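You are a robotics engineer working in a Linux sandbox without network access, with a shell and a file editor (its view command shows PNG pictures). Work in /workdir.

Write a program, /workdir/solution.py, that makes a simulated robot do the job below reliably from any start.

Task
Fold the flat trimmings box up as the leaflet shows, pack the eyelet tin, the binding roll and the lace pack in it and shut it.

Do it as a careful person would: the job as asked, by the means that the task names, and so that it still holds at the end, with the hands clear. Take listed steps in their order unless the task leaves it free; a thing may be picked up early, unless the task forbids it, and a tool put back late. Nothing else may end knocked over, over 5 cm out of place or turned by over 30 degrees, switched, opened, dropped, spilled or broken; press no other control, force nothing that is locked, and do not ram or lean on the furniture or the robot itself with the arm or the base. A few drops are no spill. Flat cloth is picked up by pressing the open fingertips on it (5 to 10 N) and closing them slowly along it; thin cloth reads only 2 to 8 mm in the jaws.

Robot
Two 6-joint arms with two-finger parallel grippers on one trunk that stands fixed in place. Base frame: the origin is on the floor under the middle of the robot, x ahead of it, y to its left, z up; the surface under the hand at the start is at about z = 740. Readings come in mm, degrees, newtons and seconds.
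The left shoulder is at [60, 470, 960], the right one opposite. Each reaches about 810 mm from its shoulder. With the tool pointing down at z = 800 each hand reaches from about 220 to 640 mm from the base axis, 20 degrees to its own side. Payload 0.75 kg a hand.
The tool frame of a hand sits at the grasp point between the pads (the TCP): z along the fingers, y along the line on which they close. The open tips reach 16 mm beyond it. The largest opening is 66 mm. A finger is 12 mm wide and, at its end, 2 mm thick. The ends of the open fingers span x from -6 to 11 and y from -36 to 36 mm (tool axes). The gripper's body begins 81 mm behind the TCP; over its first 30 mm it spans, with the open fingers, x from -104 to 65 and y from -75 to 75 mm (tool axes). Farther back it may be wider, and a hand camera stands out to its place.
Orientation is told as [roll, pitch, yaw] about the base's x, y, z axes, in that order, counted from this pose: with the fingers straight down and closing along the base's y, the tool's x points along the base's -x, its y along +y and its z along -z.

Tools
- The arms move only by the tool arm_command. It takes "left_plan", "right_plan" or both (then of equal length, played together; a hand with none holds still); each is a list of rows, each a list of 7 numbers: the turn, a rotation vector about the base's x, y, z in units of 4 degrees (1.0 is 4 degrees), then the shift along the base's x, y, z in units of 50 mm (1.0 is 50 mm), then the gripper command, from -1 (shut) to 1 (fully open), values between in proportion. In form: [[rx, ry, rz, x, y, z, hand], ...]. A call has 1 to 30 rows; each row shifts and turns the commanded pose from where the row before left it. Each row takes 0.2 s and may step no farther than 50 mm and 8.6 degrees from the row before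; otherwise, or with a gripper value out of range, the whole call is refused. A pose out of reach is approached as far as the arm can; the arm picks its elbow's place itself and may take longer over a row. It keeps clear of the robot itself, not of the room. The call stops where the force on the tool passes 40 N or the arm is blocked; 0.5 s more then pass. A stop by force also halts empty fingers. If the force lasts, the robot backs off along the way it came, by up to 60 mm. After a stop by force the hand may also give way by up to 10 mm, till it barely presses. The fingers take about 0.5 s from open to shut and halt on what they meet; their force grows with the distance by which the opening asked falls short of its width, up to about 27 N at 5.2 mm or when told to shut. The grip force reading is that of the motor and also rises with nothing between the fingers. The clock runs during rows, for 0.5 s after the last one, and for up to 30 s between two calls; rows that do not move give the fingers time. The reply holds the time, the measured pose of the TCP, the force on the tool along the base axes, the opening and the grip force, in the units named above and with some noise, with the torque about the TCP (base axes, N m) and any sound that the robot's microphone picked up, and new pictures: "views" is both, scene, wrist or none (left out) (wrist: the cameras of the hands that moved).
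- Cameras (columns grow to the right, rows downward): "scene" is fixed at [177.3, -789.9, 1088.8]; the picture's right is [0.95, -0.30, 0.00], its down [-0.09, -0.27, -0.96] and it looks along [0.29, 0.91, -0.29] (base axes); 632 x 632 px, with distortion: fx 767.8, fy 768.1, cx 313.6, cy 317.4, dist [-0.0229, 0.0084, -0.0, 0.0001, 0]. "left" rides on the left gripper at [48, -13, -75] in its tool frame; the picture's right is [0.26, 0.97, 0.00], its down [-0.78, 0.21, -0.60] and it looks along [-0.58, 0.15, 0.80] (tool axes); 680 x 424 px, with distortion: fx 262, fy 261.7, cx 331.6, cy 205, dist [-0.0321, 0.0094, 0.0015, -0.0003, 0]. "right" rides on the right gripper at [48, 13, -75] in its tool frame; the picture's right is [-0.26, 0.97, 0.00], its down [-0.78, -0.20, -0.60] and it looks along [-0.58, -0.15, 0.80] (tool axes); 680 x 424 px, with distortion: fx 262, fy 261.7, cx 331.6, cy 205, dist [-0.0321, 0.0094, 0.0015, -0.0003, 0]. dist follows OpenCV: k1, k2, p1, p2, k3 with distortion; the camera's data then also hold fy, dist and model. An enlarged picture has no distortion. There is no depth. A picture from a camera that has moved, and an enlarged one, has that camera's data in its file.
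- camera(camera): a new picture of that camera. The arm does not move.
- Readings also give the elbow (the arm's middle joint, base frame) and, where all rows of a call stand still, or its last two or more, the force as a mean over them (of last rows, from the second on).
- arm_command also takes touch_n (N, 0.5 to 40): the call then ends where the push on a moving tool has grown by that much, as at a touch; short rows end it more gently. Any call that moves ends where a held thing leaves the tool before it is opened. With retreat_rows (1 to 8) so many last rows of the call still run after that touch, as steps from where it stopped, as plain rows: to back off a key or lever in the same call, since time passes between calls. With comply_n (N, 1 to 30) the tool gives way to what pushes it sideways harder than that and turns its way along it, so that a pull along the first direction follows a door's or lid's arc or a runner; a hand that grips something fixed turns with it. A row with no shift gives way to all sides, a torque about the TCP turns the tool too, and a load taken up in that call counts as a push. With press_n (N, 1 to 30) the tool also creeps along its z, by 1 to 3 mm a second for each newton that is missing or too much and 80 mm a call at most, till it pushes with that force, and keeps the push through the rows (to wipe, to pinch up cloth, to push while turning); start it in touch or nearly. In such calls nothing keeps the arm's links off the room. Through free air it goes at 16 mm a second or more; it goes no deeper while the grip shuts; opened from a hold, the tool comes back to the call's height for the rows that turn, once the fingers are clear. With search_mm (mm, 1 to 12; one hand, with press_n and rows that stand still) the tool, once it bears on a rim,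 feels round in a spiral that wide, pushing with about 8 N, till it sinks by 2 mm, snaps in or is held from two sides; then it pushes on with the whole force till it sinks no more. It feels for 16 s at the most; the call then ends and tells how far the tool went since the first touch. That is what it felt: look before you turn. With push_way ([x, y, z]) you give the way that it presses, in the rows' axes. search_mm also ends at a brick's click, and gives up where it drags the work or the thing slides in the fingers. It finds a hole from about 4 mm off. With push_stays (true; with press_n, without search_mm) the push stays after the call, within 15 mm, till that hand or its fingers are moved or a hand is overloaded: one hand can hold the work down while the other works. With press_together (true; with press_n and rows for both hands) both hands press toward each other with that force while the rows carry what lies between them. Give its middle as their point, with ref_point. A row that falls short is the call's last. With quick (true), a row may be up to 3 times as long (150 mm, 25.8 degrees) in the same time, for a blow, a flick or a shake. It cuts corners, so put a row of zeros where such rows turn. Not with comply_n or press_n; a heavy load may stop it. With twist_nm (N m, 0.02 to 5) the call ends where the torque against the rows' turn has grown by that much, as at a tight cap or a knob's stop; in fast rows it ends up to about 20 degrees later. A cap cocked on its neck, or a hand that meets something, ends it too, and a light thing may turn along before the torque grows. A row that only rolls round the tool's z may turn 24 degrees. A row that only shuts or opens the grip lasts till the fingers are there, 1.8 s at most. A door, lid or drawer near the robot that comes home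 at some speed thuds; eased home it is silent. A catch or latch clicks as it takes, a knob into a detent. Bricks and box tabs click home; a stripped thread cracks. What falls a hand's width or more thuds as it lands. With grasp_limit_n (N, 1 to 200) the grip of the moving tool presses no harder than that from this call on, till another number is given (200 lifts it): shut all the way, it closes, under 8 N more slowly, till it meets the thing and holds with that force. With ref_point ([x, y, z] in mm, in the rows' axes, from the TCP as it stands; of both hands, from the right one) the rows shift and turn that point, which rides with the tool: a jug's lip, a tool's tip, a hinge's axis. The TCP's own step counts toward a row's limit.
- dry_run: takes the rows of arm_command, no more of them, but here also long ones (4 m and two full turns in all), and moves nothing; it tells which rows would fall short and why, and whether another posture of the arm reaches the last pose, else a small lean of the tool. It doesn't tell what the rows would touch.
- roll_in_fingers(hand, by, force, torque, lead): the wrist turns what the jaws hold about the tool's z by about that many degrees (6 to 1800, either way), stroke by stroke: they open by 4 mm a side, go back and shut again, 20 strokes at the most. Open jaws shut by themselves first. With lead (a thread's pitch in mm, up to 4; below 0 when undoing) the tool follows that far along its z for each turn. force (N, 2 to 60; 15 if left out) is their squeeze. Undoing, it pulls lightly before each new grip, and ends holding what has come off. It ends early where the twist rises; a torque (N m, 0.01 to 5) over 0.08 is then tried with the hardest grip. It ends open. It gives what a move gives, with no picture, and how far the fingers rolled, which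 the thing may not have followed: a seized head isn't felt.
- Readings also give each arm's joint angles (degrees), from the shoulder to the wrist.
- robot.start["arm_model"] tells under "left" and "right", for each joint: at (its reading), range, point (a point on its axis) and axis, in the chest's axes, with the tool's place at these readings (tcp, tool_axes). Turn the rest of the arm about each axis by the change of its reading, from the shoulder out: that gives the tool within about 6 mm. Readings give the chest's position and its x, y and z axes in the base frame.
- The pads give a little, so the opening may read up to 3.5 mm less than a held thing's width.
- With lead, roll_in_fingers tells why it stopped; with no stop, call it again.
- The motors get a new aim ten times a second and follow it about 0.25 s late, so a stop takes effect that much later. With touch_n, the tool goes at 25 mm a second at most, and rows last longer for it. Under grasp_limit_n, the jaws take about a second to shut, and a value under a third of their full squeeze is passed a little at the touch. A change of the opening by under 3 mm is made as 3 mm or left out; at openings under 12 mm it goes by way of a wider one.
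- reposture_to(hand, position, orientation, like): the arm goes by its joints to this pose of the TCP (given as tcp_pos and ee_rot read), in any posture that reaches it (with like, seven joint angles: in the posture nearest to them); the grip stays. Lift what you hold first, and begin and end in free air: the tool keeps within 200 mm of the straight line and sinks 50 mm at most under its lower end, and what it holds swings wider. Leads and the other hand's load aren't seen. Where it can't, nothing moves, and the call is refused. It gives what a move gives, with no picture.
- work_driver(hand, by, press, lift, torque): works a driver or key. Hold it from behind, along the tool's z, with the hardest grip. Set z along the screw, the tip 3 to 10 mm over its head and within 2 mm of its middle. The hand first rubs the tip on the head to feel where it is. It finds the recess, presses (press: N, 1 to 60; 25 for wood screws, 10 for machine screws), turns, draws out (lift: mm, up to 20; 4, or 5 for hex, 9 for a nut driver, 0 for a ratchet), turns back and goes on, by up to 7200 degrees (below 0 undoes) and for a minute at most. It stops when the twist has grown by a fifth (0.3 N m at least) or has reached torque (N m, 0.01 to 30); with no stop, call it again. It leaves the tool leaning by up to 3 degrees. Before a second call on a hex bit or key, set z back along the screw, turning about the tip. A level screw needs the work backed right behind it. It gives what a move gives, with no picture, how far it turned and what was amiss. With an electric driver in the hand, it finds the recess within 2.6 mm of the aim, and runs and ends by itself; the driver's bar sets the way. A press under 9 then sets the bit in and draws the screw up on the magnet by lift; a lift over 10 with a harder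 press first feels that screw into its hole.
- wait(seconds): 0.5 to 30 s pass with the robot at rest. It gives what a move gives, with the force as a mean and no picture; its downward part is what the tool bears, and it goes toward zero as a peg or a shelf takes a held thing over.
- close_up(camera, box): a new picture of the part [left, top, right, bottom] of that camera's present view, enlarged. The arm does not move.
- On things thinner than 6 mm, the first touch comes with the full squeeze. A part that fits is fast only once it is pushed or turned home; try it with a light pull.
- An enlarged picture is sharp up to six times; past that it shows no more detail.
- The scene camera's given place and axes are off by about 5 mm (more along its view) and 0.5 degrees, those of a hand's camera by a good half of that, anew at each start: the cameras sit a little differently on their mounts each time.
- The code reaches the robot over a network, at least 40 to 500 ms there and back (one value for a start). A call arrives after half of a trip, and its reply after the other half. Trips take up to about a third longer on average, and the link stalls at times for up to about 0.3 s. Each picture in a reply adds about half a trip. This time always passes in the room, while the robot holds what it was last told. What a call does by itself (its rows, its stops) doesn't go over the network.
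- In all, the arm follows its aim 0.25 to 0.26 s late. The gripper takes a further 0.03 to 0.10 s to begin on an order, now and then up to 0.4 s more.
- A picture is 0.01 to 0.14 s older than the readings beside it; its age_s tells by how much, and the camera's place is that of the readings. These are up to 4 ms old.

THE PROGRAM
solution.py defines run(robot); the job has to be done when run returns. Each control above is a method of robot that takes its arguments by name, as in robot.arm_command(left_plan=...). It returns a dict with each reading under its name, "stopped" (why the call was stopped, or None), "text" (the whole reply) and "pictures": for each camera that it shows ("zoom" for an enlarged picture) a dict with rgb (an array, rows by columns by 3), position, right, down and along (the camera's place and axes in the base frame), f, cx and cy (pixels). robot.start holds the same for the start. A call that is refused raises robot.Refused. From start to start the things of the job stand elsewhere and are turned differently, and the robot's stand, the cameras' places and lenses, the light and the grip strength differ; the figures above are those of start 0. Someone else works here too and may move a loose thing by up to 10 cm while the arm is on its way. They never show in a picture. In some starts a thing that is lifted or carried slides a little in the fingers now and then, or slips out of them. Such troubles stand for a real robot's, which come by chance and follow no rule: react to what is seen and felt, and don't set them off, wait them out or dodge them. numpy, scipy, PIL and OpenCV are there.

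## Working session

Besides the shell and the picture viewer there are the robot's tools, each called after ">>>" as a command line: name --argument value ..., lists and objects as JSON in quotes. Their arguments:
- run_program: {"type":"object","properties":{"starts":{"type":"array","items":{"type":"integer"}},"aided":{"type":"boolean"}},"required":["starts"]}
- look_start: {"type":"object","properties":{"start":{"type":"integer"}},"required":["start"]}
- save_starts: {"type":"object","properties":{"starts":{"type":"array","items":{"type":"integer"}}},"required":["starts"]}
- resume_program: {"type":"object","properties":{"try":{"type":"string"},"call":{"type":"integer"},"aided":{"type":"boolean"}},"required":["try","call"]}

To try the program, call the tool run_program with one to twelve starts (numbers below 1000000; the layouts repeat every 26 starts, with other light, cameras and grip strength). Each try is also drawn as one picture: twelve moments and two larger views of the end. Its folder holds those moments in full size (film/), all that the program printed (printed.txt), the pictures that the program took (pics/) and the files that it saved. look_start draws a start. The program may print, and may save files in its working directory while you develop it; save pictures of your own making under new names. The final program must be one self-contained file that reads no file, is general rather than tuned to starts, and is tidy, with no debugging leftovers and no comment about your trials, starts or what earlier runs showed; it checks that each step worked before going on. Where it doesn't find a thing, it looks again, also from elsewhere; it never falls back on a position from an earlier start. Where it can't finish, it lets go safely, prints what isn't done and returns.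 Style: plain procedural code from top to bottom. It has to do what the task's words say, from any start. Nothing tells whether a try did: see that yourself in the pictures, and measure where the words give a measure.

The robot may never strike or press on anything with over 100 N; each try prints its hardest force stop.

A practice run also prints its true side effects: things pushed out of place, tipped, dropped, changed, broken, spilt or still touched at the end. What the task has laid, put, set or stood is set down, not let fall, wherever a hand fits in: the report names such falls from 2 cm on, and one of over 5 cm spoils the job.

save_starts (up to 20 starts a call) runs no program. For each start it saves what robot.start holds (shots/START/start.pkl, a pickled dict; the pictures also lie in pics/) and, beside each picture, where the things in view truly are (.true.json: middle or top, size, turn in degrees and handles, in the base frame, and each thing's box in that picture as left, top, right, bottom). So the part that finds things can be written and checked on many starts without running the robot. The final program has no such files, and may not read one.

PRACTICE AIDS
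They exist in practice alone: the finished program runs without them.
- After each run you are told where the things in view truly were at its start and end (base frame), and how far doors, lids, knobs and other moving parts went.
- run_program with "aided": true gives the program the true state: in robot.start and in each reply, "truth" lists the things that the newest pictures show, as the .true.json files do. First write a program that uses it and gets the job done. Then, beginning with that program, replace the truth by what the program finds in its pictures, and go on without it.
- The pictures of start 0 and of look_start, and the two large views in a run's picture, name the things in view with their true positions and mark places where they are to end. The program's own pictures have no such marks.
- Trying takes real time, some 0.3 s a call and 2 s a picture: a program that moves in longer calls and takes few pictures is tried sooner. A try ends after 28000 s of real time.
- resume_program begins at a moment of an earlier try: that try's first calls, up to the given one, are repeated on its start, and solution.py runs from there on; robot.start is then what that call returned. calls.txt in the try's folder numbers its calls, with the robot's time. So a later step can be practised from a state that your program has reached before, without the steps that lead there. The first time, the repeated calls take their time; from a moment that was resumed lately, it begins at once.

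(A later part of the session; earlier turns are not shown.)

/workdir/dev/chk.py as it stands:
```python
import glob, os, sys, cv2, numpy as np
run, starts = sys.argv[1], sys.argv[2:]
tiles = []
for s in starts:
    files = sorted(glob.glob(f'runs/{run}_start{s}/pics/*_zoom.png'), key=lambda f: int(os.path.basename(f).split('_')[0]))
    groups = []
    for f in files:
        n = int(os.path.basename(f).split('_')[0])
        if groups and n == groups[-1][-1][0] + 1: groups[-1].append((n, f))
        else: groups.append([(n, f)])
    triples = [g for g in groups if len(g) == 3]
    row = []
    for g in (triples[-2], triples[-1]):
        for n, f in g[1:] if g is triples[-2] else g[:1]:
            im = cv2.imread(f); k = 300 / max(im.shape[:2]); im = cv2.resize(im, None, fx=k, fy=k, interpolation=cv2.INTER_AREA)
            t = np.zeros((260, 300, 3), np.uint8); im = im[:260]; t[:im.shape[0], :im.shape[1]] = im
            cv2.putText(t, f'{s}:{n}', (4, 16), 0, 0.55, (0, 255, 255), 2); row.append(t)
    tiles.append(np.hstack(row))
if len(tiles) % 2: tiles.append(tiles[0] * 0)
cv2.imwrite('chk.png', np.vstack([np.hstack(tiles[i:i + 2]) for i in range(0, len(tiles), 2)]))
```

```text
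truly, parts that move: flat trimmings box left lid wing turns from 90 (shut) to 0 (open) degrees: 0 at the start, 0 to 160.4 on the way, 93.2 at the end; flat trimmings box left front ear turns from 90 (shut) to 0 (open) degrees: -0 at the start, -27.9 to 152.3 on the way, 89.5 at the end; flat trimmings box lid turns from 90 (shut) to 0 (open) degrees: 0 at the start, -0.2 to 94.5 on the way, 94.5 at the end; flat trimmings box front wall turns from 90 (shut) to 0 (open) degrees: -0 at the start, -0.2 to 90.8 on the way, 89.3 at the end; flat trimmings box wall top turns from 90 (shut) to 0 (open) degrees: -0 at the start, -0 to 98 on the way, 86.2 at the end; flat trimmings box left back ear turns from 90 (shut) to 0 (open) degrees: 0 at the start, -27.9 to 145.9 on the way, 89.3 at the end; flat trimmings box left side turns from 90 (shut) to 0 (open) degrees: 0 at the start, 0 to 146.4 on the way, 89.5 at the end; flat trimmings box inner wall turns from 90 (shut) to 0 (open) degrees: 0 at the start, -5 to 105.9 on the way, 92.8 at the end
lock the front wall: right hand out of reach, approached as far as the arm can: row 1 (row 1: the arm can't take that pose from this posture; short by 0.0 mm and 3.0 degrees)
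fold the near wing up: right hand out of reach, approached as far as the arm can: row 24 (row 24: the arm would meet the robot's body; short by 8.0 mm and 0.0 degrees)
fold the near wing up: right hand out of reach, approached as far as the arm can: row 24 (row 24: the arm would meet the robot's body; short by 9.0 mm and 0.0 degrees)
fold the near wing up: right hand out of reach, approached as far as the arm can: row 24 (row 24: the arm would meet the robot's body; short by 8.0 mm and 0.0 degrees)
The box is folded, packed and shut.

start 155: the program ran to its end; ended at 1935 s after 967 calls; force stops 0; side effects: none; picture: runs/113_start155/film.png
truly, at the start (base frame, mm): flat trimmings box middle [466.0, -7.0, 741.0], turned 4.0 degrees; eyelet tin middle [312.0, 246.0, 748.0], turned -76.0 degrees; flat trimmings box inside top [466.0, -6.0, 743.0], turned 4.0 degrees; binding roll middle [350.0, 331.0, 748.0], turned -10.0 degrees; lace pack middle [450.0, -292.0, 748.0], turned 72.0 degrees; flat trimmings box left front ear middle [360.0, -108.0, 741.0], turned to -0.0 degrees (shut 90.0, open 0.0); flat trimmings box left side middle [353.0, -15.0, 741.0], turned to 0.0 degrees (shut 90.0, open 0.0); flat trimmings box lid flap middle [448.0, 249.0, 741.0], turned to 0.0 degrees (shut 90.0, open 0.0); flat trimmings box front wall middle [473.0, -98.0, 741.0], turned to -0.0 degrees (shut 90.0, open 0.0); flat trimmings box wall top middle [474.0, -123.0, 741.0], turned to -0.0 degrees (shut 90.0, open 0.0); flat trimmings box lid middle [454.0, 168.0, 741.0], turned to 0.0 degrees (shut 90.0, open 0.0); flat trimmings box left lid wing middle [351.0, 164.0, 741.0], turned to 0.0 degrees (shut 90.0, open 0.0); flat trimmings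 box inner wall middle [476.0, -147.0, 741.0], turned to 0.0 degrees (shut 90.0, open 0.0); flat trimmings box left back ear middle [347.0, 75.0, 741.0], turned to 0.0 degrees (shut 90.0, open 0.0); flat trimmings box back wall middle [460.0, 83.0, 741.0], turned to -0.0 degrees (shut 90.0, open 0.0); flat trimmings box right lid wing middle [557.0, 178.0, 741.0], turned to 0.0 degrees (shut 90.0, open 0.0)
truly, at the end (base frame, mm): flat trimmings box middle [423.0, -39.0, 741.0], turned 31.0 degrees; flat trimmings box inside top [422.0, -38.0, 743.0], turned 31.0 degrees; binding roll middle [380.0, -32.0, 751.0], turned -83.0 degrees; flat trimmings box left front ear middle [402.0, -129.0, 763.0], turned to 89.5 degrees (shut 90.0, open 0.0); flat trimmings box wall top middle [458.0, -95.0, 784.0], turned to 92.7 degrees (shut 90.0, open 0.0); flat trimmings box right back ear middle [446.0, 52.0, 763.0], turned to 89.4 degrees (shut 90.0, open 0.0); flat trimmings box front wall middle [459.0, -98.0, 763.0], turned to 89.3 degrees (shut 90.0, open 0.0); flat trimmings box back wall middle [387.0, 21.0, 763.0], turned to 87.3 degrees (shut 90.0, open 0.0); flat trimmings box inner wall middle [456.0, -92.0, 763.0], turned to 86.4 degrees (shut 90.0, open 0.0); flat trimmings box left side middle [345.0, -87.0, 763.0], turned to 89.7 degrees (shut 90.0, open 0.0); flat trimmings box lid flap middle [453.0, -88.0, 761.0], turned to 83.9 degrees (shut 90.0, open 0.0); flat trimmings box left lid wing middle [348.0, -79.0, 765.0], turned to 97.8 degrees (shut 90.0, open 0.0); flat trimmings box right lid wing middle [494.0, 10.0, 765.0], turned to 94.1 degrees (shut 90.0, open 0.0); flat trimmings box lid middle [420.0, -33.0, 781.0], turned to 95.5 degrees (shut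 90.0, open 0.0); flat trimmings box right side middle [501.0, 9.0, 763.0], turned to 90.4 degrees (shut 90.0, open 0.0); leaflet middle [751.0, -87.0, 873.0], turned -97.0 degrees
truly, parts that move: flat trimmings box left front ear turns from 90 (shut) to 0 (open) degrees: -0 at the start, -29.3 to 150.3 on the way, 89.5 at the end; flat trimmings box left side turns from 90 (shut) to 0 (open) degrees: 0 at the start, 0 to 146.9 on the way, 89.7 at the end; flat trimmings box lid flap turns from 90 (shut) to 0 (open) degrees: 0 at the start, 0 to 121.4 on the way, 83.9 at the end; flat trimmings box front wall turns from 90 (shut) to 0 (open) degrees: -0 at the start, -0.2 to 90.8 on the way, 89.3 at the end; flat trimmings box wall top turns from 90 (shut) to 0 (open) degrees: -0 at the start, -0 to 99.4 on the way, 92.7 at the end; flat trimmings box lid turns from 90 (shut) to 0 (open) degrees: 0 at the start, -0.3 to 95.5 on the way, 95.5 at the end; flat trimmings box left lid wing turns from 90 (shut) to 0 (open) degrees: 0 at the start, 0 to 169.2 on the way, 97.8 at the end; flat trimmings box inner wall turns from 90 (shut) to 0 (open) degrees: 0 at the start, -5.2 to 108.9 on the way, 86.4 at the end
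The box is folded, packed and shut.

start 148: the program ran to its end; ended at 1857 s after 941 calls; force stops 0; side effects: none; picture: runs/113_start148/film.png
truly, at the start (base frame, mm): flat trimmings box middle [423.0, -63.0, 741.0], turned -163.0 degrees; eyelet tin middle [455.0, 218.0, 748.0], turned -86.0 degrees; flat trimmings box inside top [424.0, -65.0, 743.0], turned -163.0 degrees; binding roll middle [328.0, 167.0, 748.0], turned -145.0 degrees; lace pack middle [336.0, -397.0, 748.0], turned 103.0 degrees; flat trimmings box inner wall middle [381.0, 70.0, 741.0], turned to 0.0 degrees (shut 90.0, open 0.0); flat trimmings box wall top middle [388.0, 47.0, 741.0], turned to -0.0 degrees (shut 90.0, open 0.0); flat trimmings box front wall middle [396.0, 23.0, 741.0], turned to -0.0 degrees (shut 90.0, open 0.0); flat trimmings box left front ear middle [503.0, 59.0, 741.0], turned to -0.0 degrees (shut 90.0, open 0.0); flat trimmings box right front ear middle [287.0, -9.0, 741.0], turned to -0.0 degrees (shut 90.0, open 0.0); flat trimmings box right side middle [315.0, -97.0, 741.0], turned to 0.0 degrees (shut 90.0, open 0.0); flat trimmings box right back ear middle [342.0, -183.0, 741.0], turned to 0.0 degrees (shut 90.0, open 0.0); flat trimmings box left side middle [531.0, -30.0, 741.0], turned to 0.0 degrees (shut 90.0, open 0.0); flat trimmings box back wall middle [450.0, -150.0, 741.0], turned to -0.0 degrees (shut 90.0, open 0.0); flat trimmings box right lid wing middle [378.0, -265.0, 741.0], turned to 0.0 degrees (shut 90.0, open 0.0); flat trimmings box lid middle [476.0, -232.0, 741.0], turned to 0.0 degrees (shut 90.0, open 0.0)
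truly, at the end (base frame, mm): flat trimmings box middle [417.0, 31.0, 741.0], turned 151.0 degrees; eyelet tin middle [471.0, 22.0, 751.0], turned -115.0 degrees; flat trimmings box inside top [417.0, 29.0, 743.0], turned 151.0 degrees; binding roll middle [388.0, 71.0, 751.0], turned -144.0 degrees; flat trimmings box right front ear middle [393.0, 120.0, 763.0], turned to 89.5 degrees (shut 90.0, open 0.0); flat trimmings box wall top middle [450.0, 88.0, 784.0], turned to 91.5 degrees (shut 90.0, open 0.0); flat trimmings box left back ear middle [443.0, -59.0, 762.0], turned to 89.4 degrees (shut 90.0, open 0.0); flat trimmings box back wall middle [383.0, -31.0, 763.0], turned to 87.0 degrees (shut 90.0, open 0.0); flat trimmings box lid flap middle [446.0, 81.0, 769.0], turned to 87.3 degrees (shut 90.0, open 0.0); flat trimmings box front wall middle [451.0, 91.0, 763.0], turned to 89.3 degrees (shut 90.0, open 0.0); flat trimmings box inner wall middle [448.0, 85.0, 763.0], turned to 87.6 degrees (shut 90.0, open 0.0); flat trimmings box right lid wing middle [341.0, 69.0, 770.0], turned to 95.5 degrees (shut 90.0, open 0.0); flat trimmings box right side middle [338.0, 75.0, 763.0], turned to 90.0 degrees (shut 90.0, open 0.0); flat trimmings box lid middle [414.0, 25.0, 786.0], turned to 92.0 degrees (shut 90.0, open 0.0); flat trimmings box left lid wing middle [489.0, -14.0, 770.0], turned to 98.2 degrees (shut 90.0, open 0.0); flat trimmings box left side middle [497.0, -14.0, 763.0], turned to 91.5 degrees (shut 90.0, open 0.0)
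truly, parts that move: flat trimmings box inner wall turns from 90 (shut) to 0 (open) degrees: 0 at the start, -7.5 to 109 on the way, 87.6 at the end; flat trimmings box wall top turns from 90 (shut) to 0 (open) degrees: -0 at the start, -0 to 113.5 on the way, 91.5 at the end; flat trimmings box front wall turns from 90 (shut) to 0 (open) degrees: -0 at the start, -0.2 to 91.1 on the way, 89.3 at the end; flat trimmings box left front ear turns from 90 (shut) to 0 (open) degrees: -0 at the start, -74 to 147 on the way, 89.6 at the end; flat trimmings box right front ear turns from 90 (shut) to 0 (open) degrees: -0 at the start, -27.7 to 152.3 on the way, 89.5 at the end; flat trimmings box right side turns from 90 (shut) to 0 (open) degrees: 0 at the start, 0 to 146 on the way, 90 at the end; flat trimmings box right back ear turns from 90 (shut) to 0 (open) degrees: 0 at the start, -27.7 to 149.4 on the way, 89.3 at the end; flat trimmings box left side turns from 90 (shut) to 0 (open) degrees: 0 at the start, 0 to 159.4 on the way, 91.5 at the end
The box is folded, packed and shut.

start 154: the program ran to its end; ended at 1435 s after 767 calls; force stops 0; side effects: none; picture: runs/113_start154/film.png
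truly, at the start (base frame, mm): flat trimmings box middle [468.0, 67.0, 741.0], turned 172.0 degrees; eyelet tin middle [641.0, 229.0, 748.0], turned -158.0 degrees; flat trimmings box inside top [468.0, 65.0, 743.0], turned 172.0 degrees; binding roll middle [437.0, 328.0, 748.0], turned -75.0 degrees; lace pack middle [463.0, -320.0, 748.0], turned 107.0 degrees; flat trimmings box right lid wing middle [341.0, -96.0, 741.0], turned to 0.0 degrees (shut 90.0, open 0.0); flat trimmings box right back ear middle [344.0, -6.0, 741.0], turned to 0.0 degrees (shut 90.0, open 0.0); flat trimmings box inner wall middle [489.0, 205.0, 741.0], turned to 0.0 degrees (shut 90.0, open 0.0); flat trimmings box right front ear middle [370.0, 175.0, 741.0], turned to -0.0 degrees (shut 90.0, open 0.0); flat trimmings box wall top middle [485.0, 181.0, 741.0], turned to -0.0 degrees (shut 90.0, open 0.0); flat trimmings box front wall middle [482.0, 156.0, 741.0], turned to -0.0 degrees (shut 90.0, open 0.0); flat trimmings box lid middle [443.0, -108.0, 741.0], turned to 0.0 degrees (shut 90.0, open 0.0); flat trimmings box right side middle [357.0, 83.0, 741.0], turned to 0.0 degrees (shut 90.0, open 0.0); flat trimmings box back wall middle [455.0, -23.0, 741.0], turned to -0.0 degrees (shut 90.0, open 0.0); flat trimmings box lid flap middle [431.0, -188.0, 741.0], turned to 0.0 degrees (shut 90.0, open 0.0); flat trimmings box left front ear middle [594.0, 142.0, 741.0], turned to -0.0 degrees (shut 90.0, open 0.0)
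truly, at the end (base frame, mm): flat trimmings box middle [416.0, 32.0, 741.0], turned 150.0 degrees; eyelet tin middle [735.0, 236.0, 748.0], turned -158.0 degrees; flat trimmings box inside top [415.0, 30.0, 743.0], turned 150.0 degrees; binding roll middle [437.0, 328.0, 748.0], turned -75.0 degrees; lace pack middle [463.0, -320.0, 748.0], turned 107.0 degrees; flat trimmings box lid flap middle [315.0, -141.0, 867.0], turned to 57.6 degrees (shut 90.0, open 0.0); flat trimmings box left lid wing middle [417.0, -136.0, 823.0], turned to 98.2 degrees (shut 90.0, open 0.0); flat trimmings box lid middle [339.0, -100.0, 809.0], turned to 0.5 degrees (shut 90.0, open 0.0); flat trimmings box wall top middle [449.0, 89.0, 785.0], turned to 83.4 degrees (shut 90.0, open 0.0); flat trimmings box right side middle [336.0, 78.0, 763.0], turned to 88.7 degrees (shut 90.0, open 0.0); flat trimmings box front wall middle [451.0, 92.0, 763.0], turned to 89.4 degrees (shut 90.0, open 0.0); flat trimmings box inner wall middle [447.0, 85.0, 764.0], turned to 95.6 degrees (shut 90.0, open 0.0); flat trimmings box right lid wing middle [270.0, -50.0, 823.0], turned to 96.2 degrees (shut 90.0, open 0.0); flat trimmings box right back ear middle [324.0, 8.0, 763.0], turned to 86.6 degrees (shut 90.0, open 0.0); flat trimmings box left back ear middle [441.0, -59.0, 763.0], turned to 90.0 degrees (shut 90.0, open 0.0); flat trimmings box back wall middle [373.0, -43.0, 755.0], turned to 38.8 degrees (shut 90.0, open 0.0)
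truly, parts that move: flat trimmings box right lid wing turns from 90 (shut) to 0 (open) degrees: 0 at the start, 0 to 164.5 on the way, 96.2 at the end; flat trimmings box right back ear turns from 90 (shut) to 0 (open) degrees: 0 at the start, -27.9 to 149.5 on the way, 86.6 at the end; flat trimmings box inner wall turns from 90 (shut) to 0 (open) degrees: 0 at the start, -1.6 to 108.6 on the way, 95.6 at the end; flat trimmings box right front ear turns from 90 (shut) to 0 (open) degrees: -0 at the start, -27.9 to 151.4 on the way, 89.5 at the end; flat trimmings box wall top turns from 90 (shut) to 0 (open) degrees: -0 at the start, -0 to 98 on the way, 83.4 at the end; flat trimmings box front wall turns from 90 (shut) to 0 (open) degrees: -0 at the start, -1.8 to 90.9 on the way, 89.4 at the end; flat trimmings box lid turns from 90 (shut) to 0 (open) degrees: 0 at the start, -0.3 to 12.4 on the way, 0.5 at the end; flat trimmings box right side turns from 90 (shut) to 0 (open) degrees: 0 at the start, 0 to 146.4 on the way, 88.7 at the end
pack the eyelet tin: the eyelet tin was missed
pack the eyelet tin: the left hand can't reach that
pack the eyelet tin: the left hand can't reach that
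pack the eyelet tin: the left hand can't reach that
pack the eyelet tin: the left hand can't reach that
Stopped: could not pack the eyelet tin. Not done: packing, shutting.

start 149: the program ran to its end; ended at 1640 s after 849 calls; force stops 0; side effects: none; picture: runs/113_start149/film.png
truly, at the start (base frame, mm): flat trimmings box middle [433.0, -38.0, 741.0], turned -160.0 degrees; eyelet tin middle [339.0, 228.0, 748.0], turned 161.0 degrees; flat trimmings box inside top [433.0, -39.0, 743.0], turned -160.0 degrees; binding roll middle [423.0, 260.0, 748.0], turned -110.0 degrees; lace pack middle [346.0, -332.0, 748.0], turned 27.0 degrees; flat trimmings box right side middle [326.0, -76.0, 741.0], turned to 0.0 degrees (shut 90.0, open 0.0); flat trimmings box right back ear middle [357.0, -161.0, 741.0], turned to 0.0 degrees (shut 90.0, open 0.0); flat trimmings box right front ear middle [295.0, 11.0, 741.0], turned to -0.0 degrees (shut 90.0, open 0.0); flat trimmings box back wall middle [464.0, -123.0, 741.0], turned to -0.0 degrees (shut 90.0, open 0.0); flat trimmings box right lid wing middle [397.0, -241.0, 741.0], turned to 0.0 degrees (shut 90.0, open 0.0); flat trimmings box front wall middle [402.0, 48.0, 741.0], turned to -0.0 degrees (shut 90.0, open 0.0); flat trimmings box lid middle [493.0, -203.0, 741.0], turned to -0.0 degrees (shut 90.0, open 0.0); flat trimmings box inner wall middle [385.0, 94.0, 741.0], turned to 0.0 degrees (shut 90.0, open 0.0); flat trimmings box wall top middle [393.0, 71.0, 741.0], turned to -0.0 degrees (shut 90.0, open 0.0); flat trimmings box left side middle [539.0, 1.0, 741.0], turned to 0.0 degrees (shut 90.0, open 0.0); flat trimmings box left back ear middle [569.0, -84.0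, 741.0], turned to 0.0 degrees (shut 90.0, open 0.0)
truly, at the end (base frame, mm): flat trimmings box middle [420.0, 50.0, 741.0], turned 148.0 degrees; eyelet tin middle [470.0, 40.0, 751.0], turned 144.0 degrees; flat trimmings box inside top [419.0, 49.0, 743.0], turned 148.0 degrees; binding roll middle [390.0, 92.0, 751.0], turned -112.0 degrees; flat trimmings box wall top middle [454.0, 106.0, 785.0], turned to 83.9 degrees (shut 90.0, open 0.0); flat trimmings box left back ear middle [442.0, -41.0, 763.0], turned to 89.3 degrees (shut 90.0, open 0.0); flat trimmings box front wall middle [456.0, 109.0, 763.0], turned to 89.3 degrees (shut 90.0, open 0.0); flat trimmings box inner wall middle [452.0, 103.0, 764.0], turned to 95.1 degrees (shut 90.0, open 0.0); flat trimmings box right side middle [341.0, 98.0, 763.0], turned to 89.4 degrees (shut 90.0, open 0.0); flat trimmings box right lid wing middle [344.0, 91.0, 767.0], turned to 95.5 degrees (shut 90.0, open 0.0); flat trimmings box lid flap middle [450.0, 99.0, 765.0], turned to 85.6 degrees (shut 90.0, open 0.0); flat trimmings box back wall middle [383.0, -10.0, 763.0], turned to 87.2 degrees (shut 90.0, open 0.0); flat trimmings box lid middle [416.0, 44.0, 783.0], turned to 94.0 degrees (shut 90.0, open 0.0); flat trimmings box left lid wing middle [489.0, 2.0, 767.0], turned to 97.3 degrees (shut 90.0, open 0.0); flat trimmings box left side middle [498.0, 2.0, 763.0], turned to 89.4 degrees (shut 90.0, open 0.0); flat trimmings box left front ear middle [509.0, 72.0, 763.0], turned to 89.5 degrees (shut 90.0, open 0.0)
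truly, parts that move: flat trimmings box right side turns from 90 (shut) to 0 (open) degrees: 0 at the start, 0 to 145.1 on the way, 89.4 at the end; flat trimmings box right back ear turns from 90 (shut) to 0 (open) degrees: 0 at the start, -25.1 to 150 on the way, 90 at the end; flat trimmings box right front ear turns from 90 (shut) to 0 (open) degrees: -0 at the start, -25.1 to 153.2 on the way, 89.5 at the end; flat trimmings box back wall turns from 90 (shut) to 0 (open) degrees: -0 at the start, -0.4 to 90.6 on the way, 87.2 at the end; flat trimmings box right lid wing turns from 90 (shut) to 0 (open) degrees: 0 at the start, 0 to 165 on the way, 95.5 at the end; flat trimmings box front wall turns from 90 (shut) to 0 (open) degrees: -0 at the start, -1.8 to 90.8 on the way, 89.3 at the end; flat trimmings box lid turns from 90 (shut) to 0 (open) degrees: -0 at the start, -0.2 to 94 on the way, 94 at the end; flat trimmings box inner wall turns from 90 (shut) to 0 (open) degrees: 0 at the start, -4.6 to 109.4 on the way, 95.1 at the end
The box is folded, packed and shut.
```

```bash
cd /workdir && cp solution.py solution_final_113.py && python3 dev/chk.py 113 112 130 133 142 143 144 145 150 155 148 154 149; tail -95 runs/113_start154/calls.txt | cut -c1-90; ls runs/113_start154/pics | grep png | tail -32 | tr '\n' ' '
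```

```text
673 1261.0 s arm_command
674 1264.4 s arm_command
675 1267.2 s arm_command
676 1269.4 s arm_command
677 1273.0 s arm_command
678 1273.1 s close_up
679 1273.2 s close_up
680 1273.4 s close_up
681 1275.1 s camera
682 1275.3 s camera
683 1275.4 s camera
684 1287.0 s arm_command
685 1287.1 s camera
686 1288.7 s arm_command
687 1289.4 s arm_command
688 1290.2 s arm_command
689 1291.2 s arm_command
690 1292.2 s arm_command
691 1293.3 s arm_command
692 1294.2 s arm_command
693 1295.8 s arm_command
694 1297.1 s arm_command
695 1299.7 s arm_command
696 1303.7 s arm_command
697 1303.8 s close_up
698 1304.0 s close_up
699 1304.2 s close_up
700 1305.0 s camera
701 1305.1 s camera
702 1305.3 s camera
703 1319.5 s arm_command
704 1320.6 s arm_command
705 1320.7 s camera
706 1322.2 s arm_command
707 1323.0 s arm_command
708 1324.0 s arm_command
709 1325.0 s arm_command
710 1325.9 s arm_command
711 1328.5 s arm_command
712 1335.2 s arm_command
713 1336.7 s arm_command
714 1336.8 s close_up
715 1337.0 s close_up
716 1337.1 s close_up
717 1337.7 s camera
718 1337.9 s camera
719 1338.0 s camera
720 1352.3 s arm_command
721 1353.5 s arm_command
722 1353.6 s camera
723 1355.3 s arm_command
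724 1356.3 s arm_command
725 1358.9 s arm_command
726 1365.5 s arm_command
727 1367.1 s arm_command
728 1367.2 s close_up
729 1367.3 s close_up
730 1367.5 s close_up
731 1368.3 s camera
732 1368.4 s camera
733 1368.6 s camera
734 1382.3 s arm_command
735 1383.5 s arm_command
736 1383.6 s camera
737 1385.0 s arm_command
738 1385.8 s arm_command
739 1386.6 s arm_command
740 1387.6 s arm_command
741 1388.7 s arm_command
742 1391.3 s arm_command
743 1397.9 s arm_command
744 1399.5 s arm_command
745 1399.7 s close_up
746 1399.8 s close_up
747 1400.0 s close_up
748 1400.8 s camera
749 1401.0 s camera
750 1401.1 s camera
751 1415.6 s arm_command
752 1416.8 s arm_command
753 1416.8 s camera
754 1418.5 s arm_command
755 1419.3 s arm_command
756 1420.1 s arm_command
757 1421.1 s arm_command
758 1422.1 s arm_command
759 1424.7 s arm_command
760 1431.4 s arm_command
761 1433.0 s arm_command
762 1433.1 s close_up
763 1433.2 s close_up
764 1433.4 s close_up
765 1434.2 s camera
766 1434.4 s camera
767 1434.5 s camera
755_zoom.png 756_left.png 757_right.png 758_scene.png 761_left.png 770_zoom.png 771_zoom.png 772_zoom.png 773_left.png 774_right.png 775_scene.png 778_left.png 784_zoom.png 785_zoom.png 786_zoom.png 787_left.png 788_right.png 789_scene.png 792_left.png 801_zoom.png 802_zoom.png 803_zoom.png 804_left.png 805_right.png 806_scene.png 809_left.png 818_zoom.png 819_zoom.png 820_zoom.png 821_left.png 822_right.png 823_scene.png 
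```

View /workdir/chk.png

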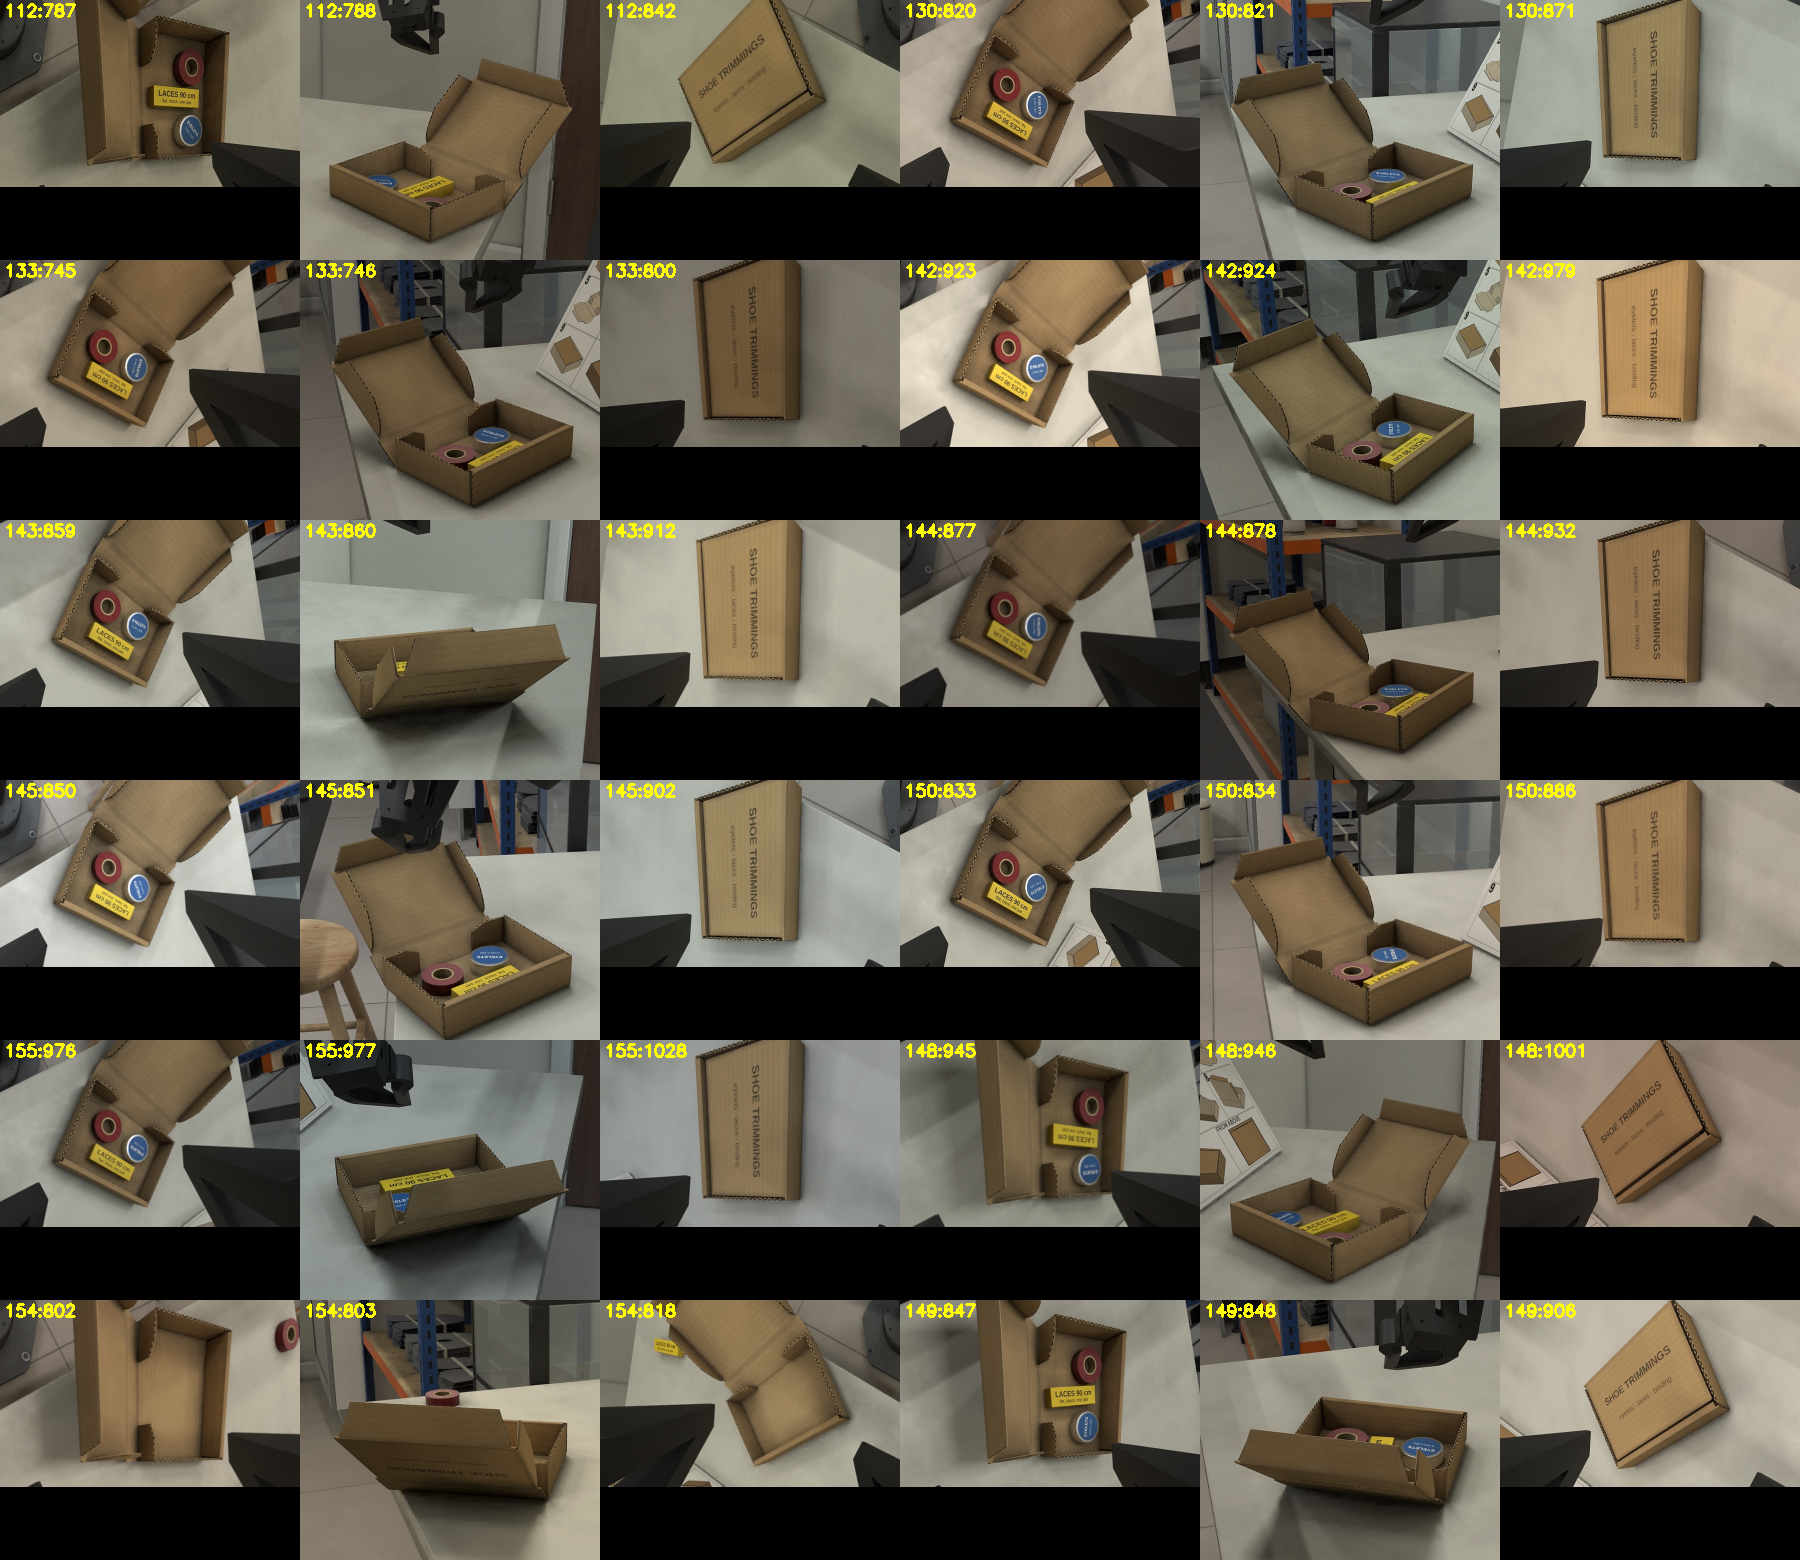

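```bash
cd /workdir && python3 - <<'E'
import cv2, numpy as np
t=[]
for n in ['735_left','738_left','739_left','740_left','756_left','761_left']:
    im=cv2.imread(f'runs/113_start154/pics/{n}.png')
    if im is None: continue
    cv2.putText(im,n,(6,22),0,0.8,(0,255,255),2); t.append(im)
print(len(t))
import glob,os
fs=sorted(glob.glob('runs/113_start154/pics/*_left.png'),key=lambda f:int(os.path.basename(f).split('_')[0]))[-11:-7]
print(fs)
t=[]
for f in fs:
    im=cv2.imread(f); cv2.putText(im,os.path.basename(f),(6,22),0,0.8,(0,255,255),2); t.append(im)
cv2.imwrite('chk154.png',np.vstack([np.hstack(t[:2]),np.hstack(t[2:])]))
E
cmp solution.py runs/113_start149/solution.py && cmp solution.py runs/112_start105/solution.py && echo same
```

```text
2
['runs/113_start154/pics/737_left.png', 'runs/113_start154/pics/741_left.png', 'runs/113_start154/pics/756_left.png', 'runs/113_start154/pics/761_left.png']
same
[ WARN:0@0.010] global loadsave.cpp:275 findDecoder imread_('runs/113_start154/pics/735_left.png'): can't open/read file: check file path/integrity
[ WARN:0@0.010] global loadsave.cpp:275 findDecoder imread_('runs/113_start154/pics/738_left.png'): can't open/read file: check file path/integrity
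[ WARN:0@0.010] global loadsave.cpp:275 findDecoder imread_('runs/113_start154/pics/739_left.png'): can't open/read file: check file path/integrity
[ WARN:0@0.010] global loadsave.cpp:275 findDecoder imread_('runs/113_start154/pics/740_left.png'): can't open/read file: check file path/integrity
```

View /workdir/chk154.png

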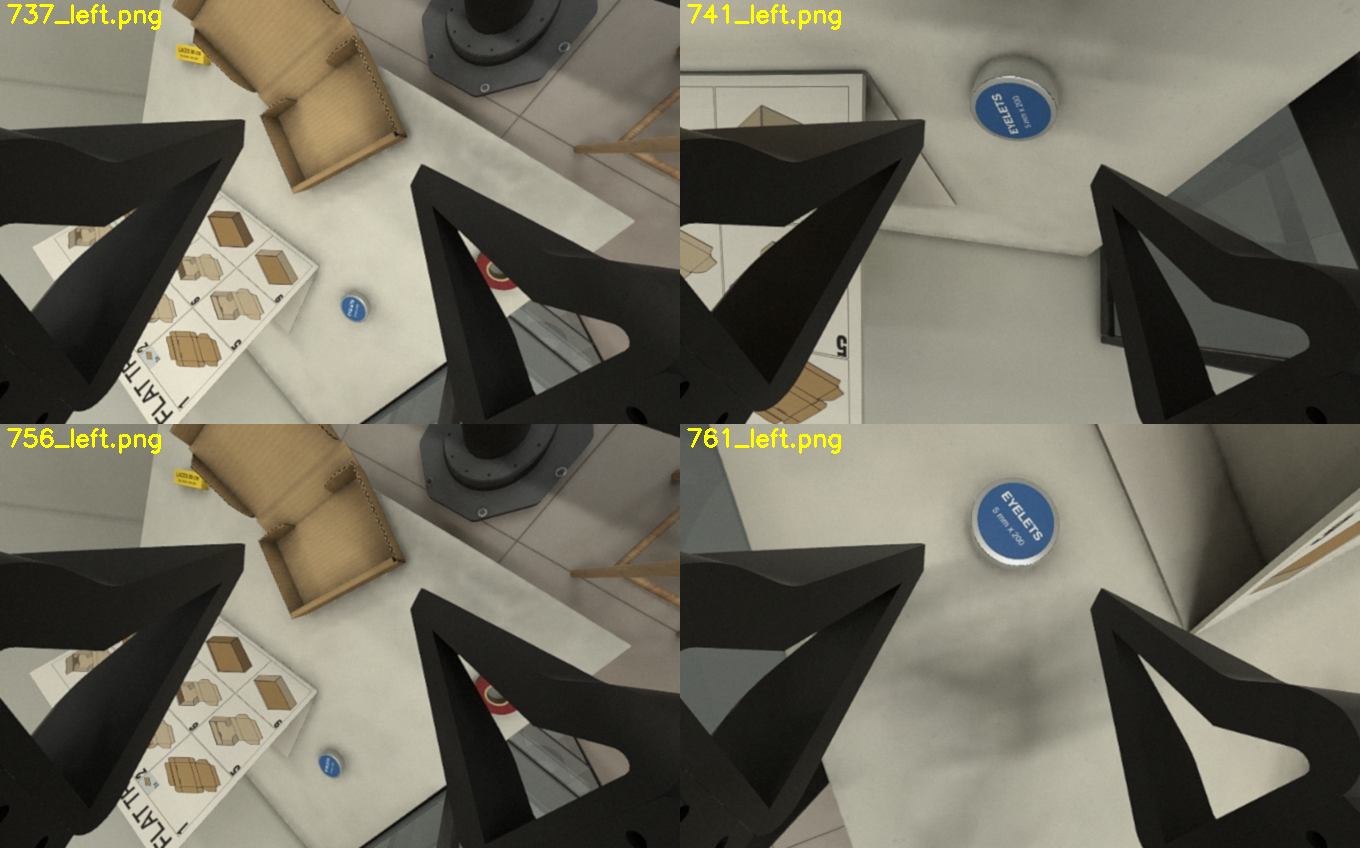

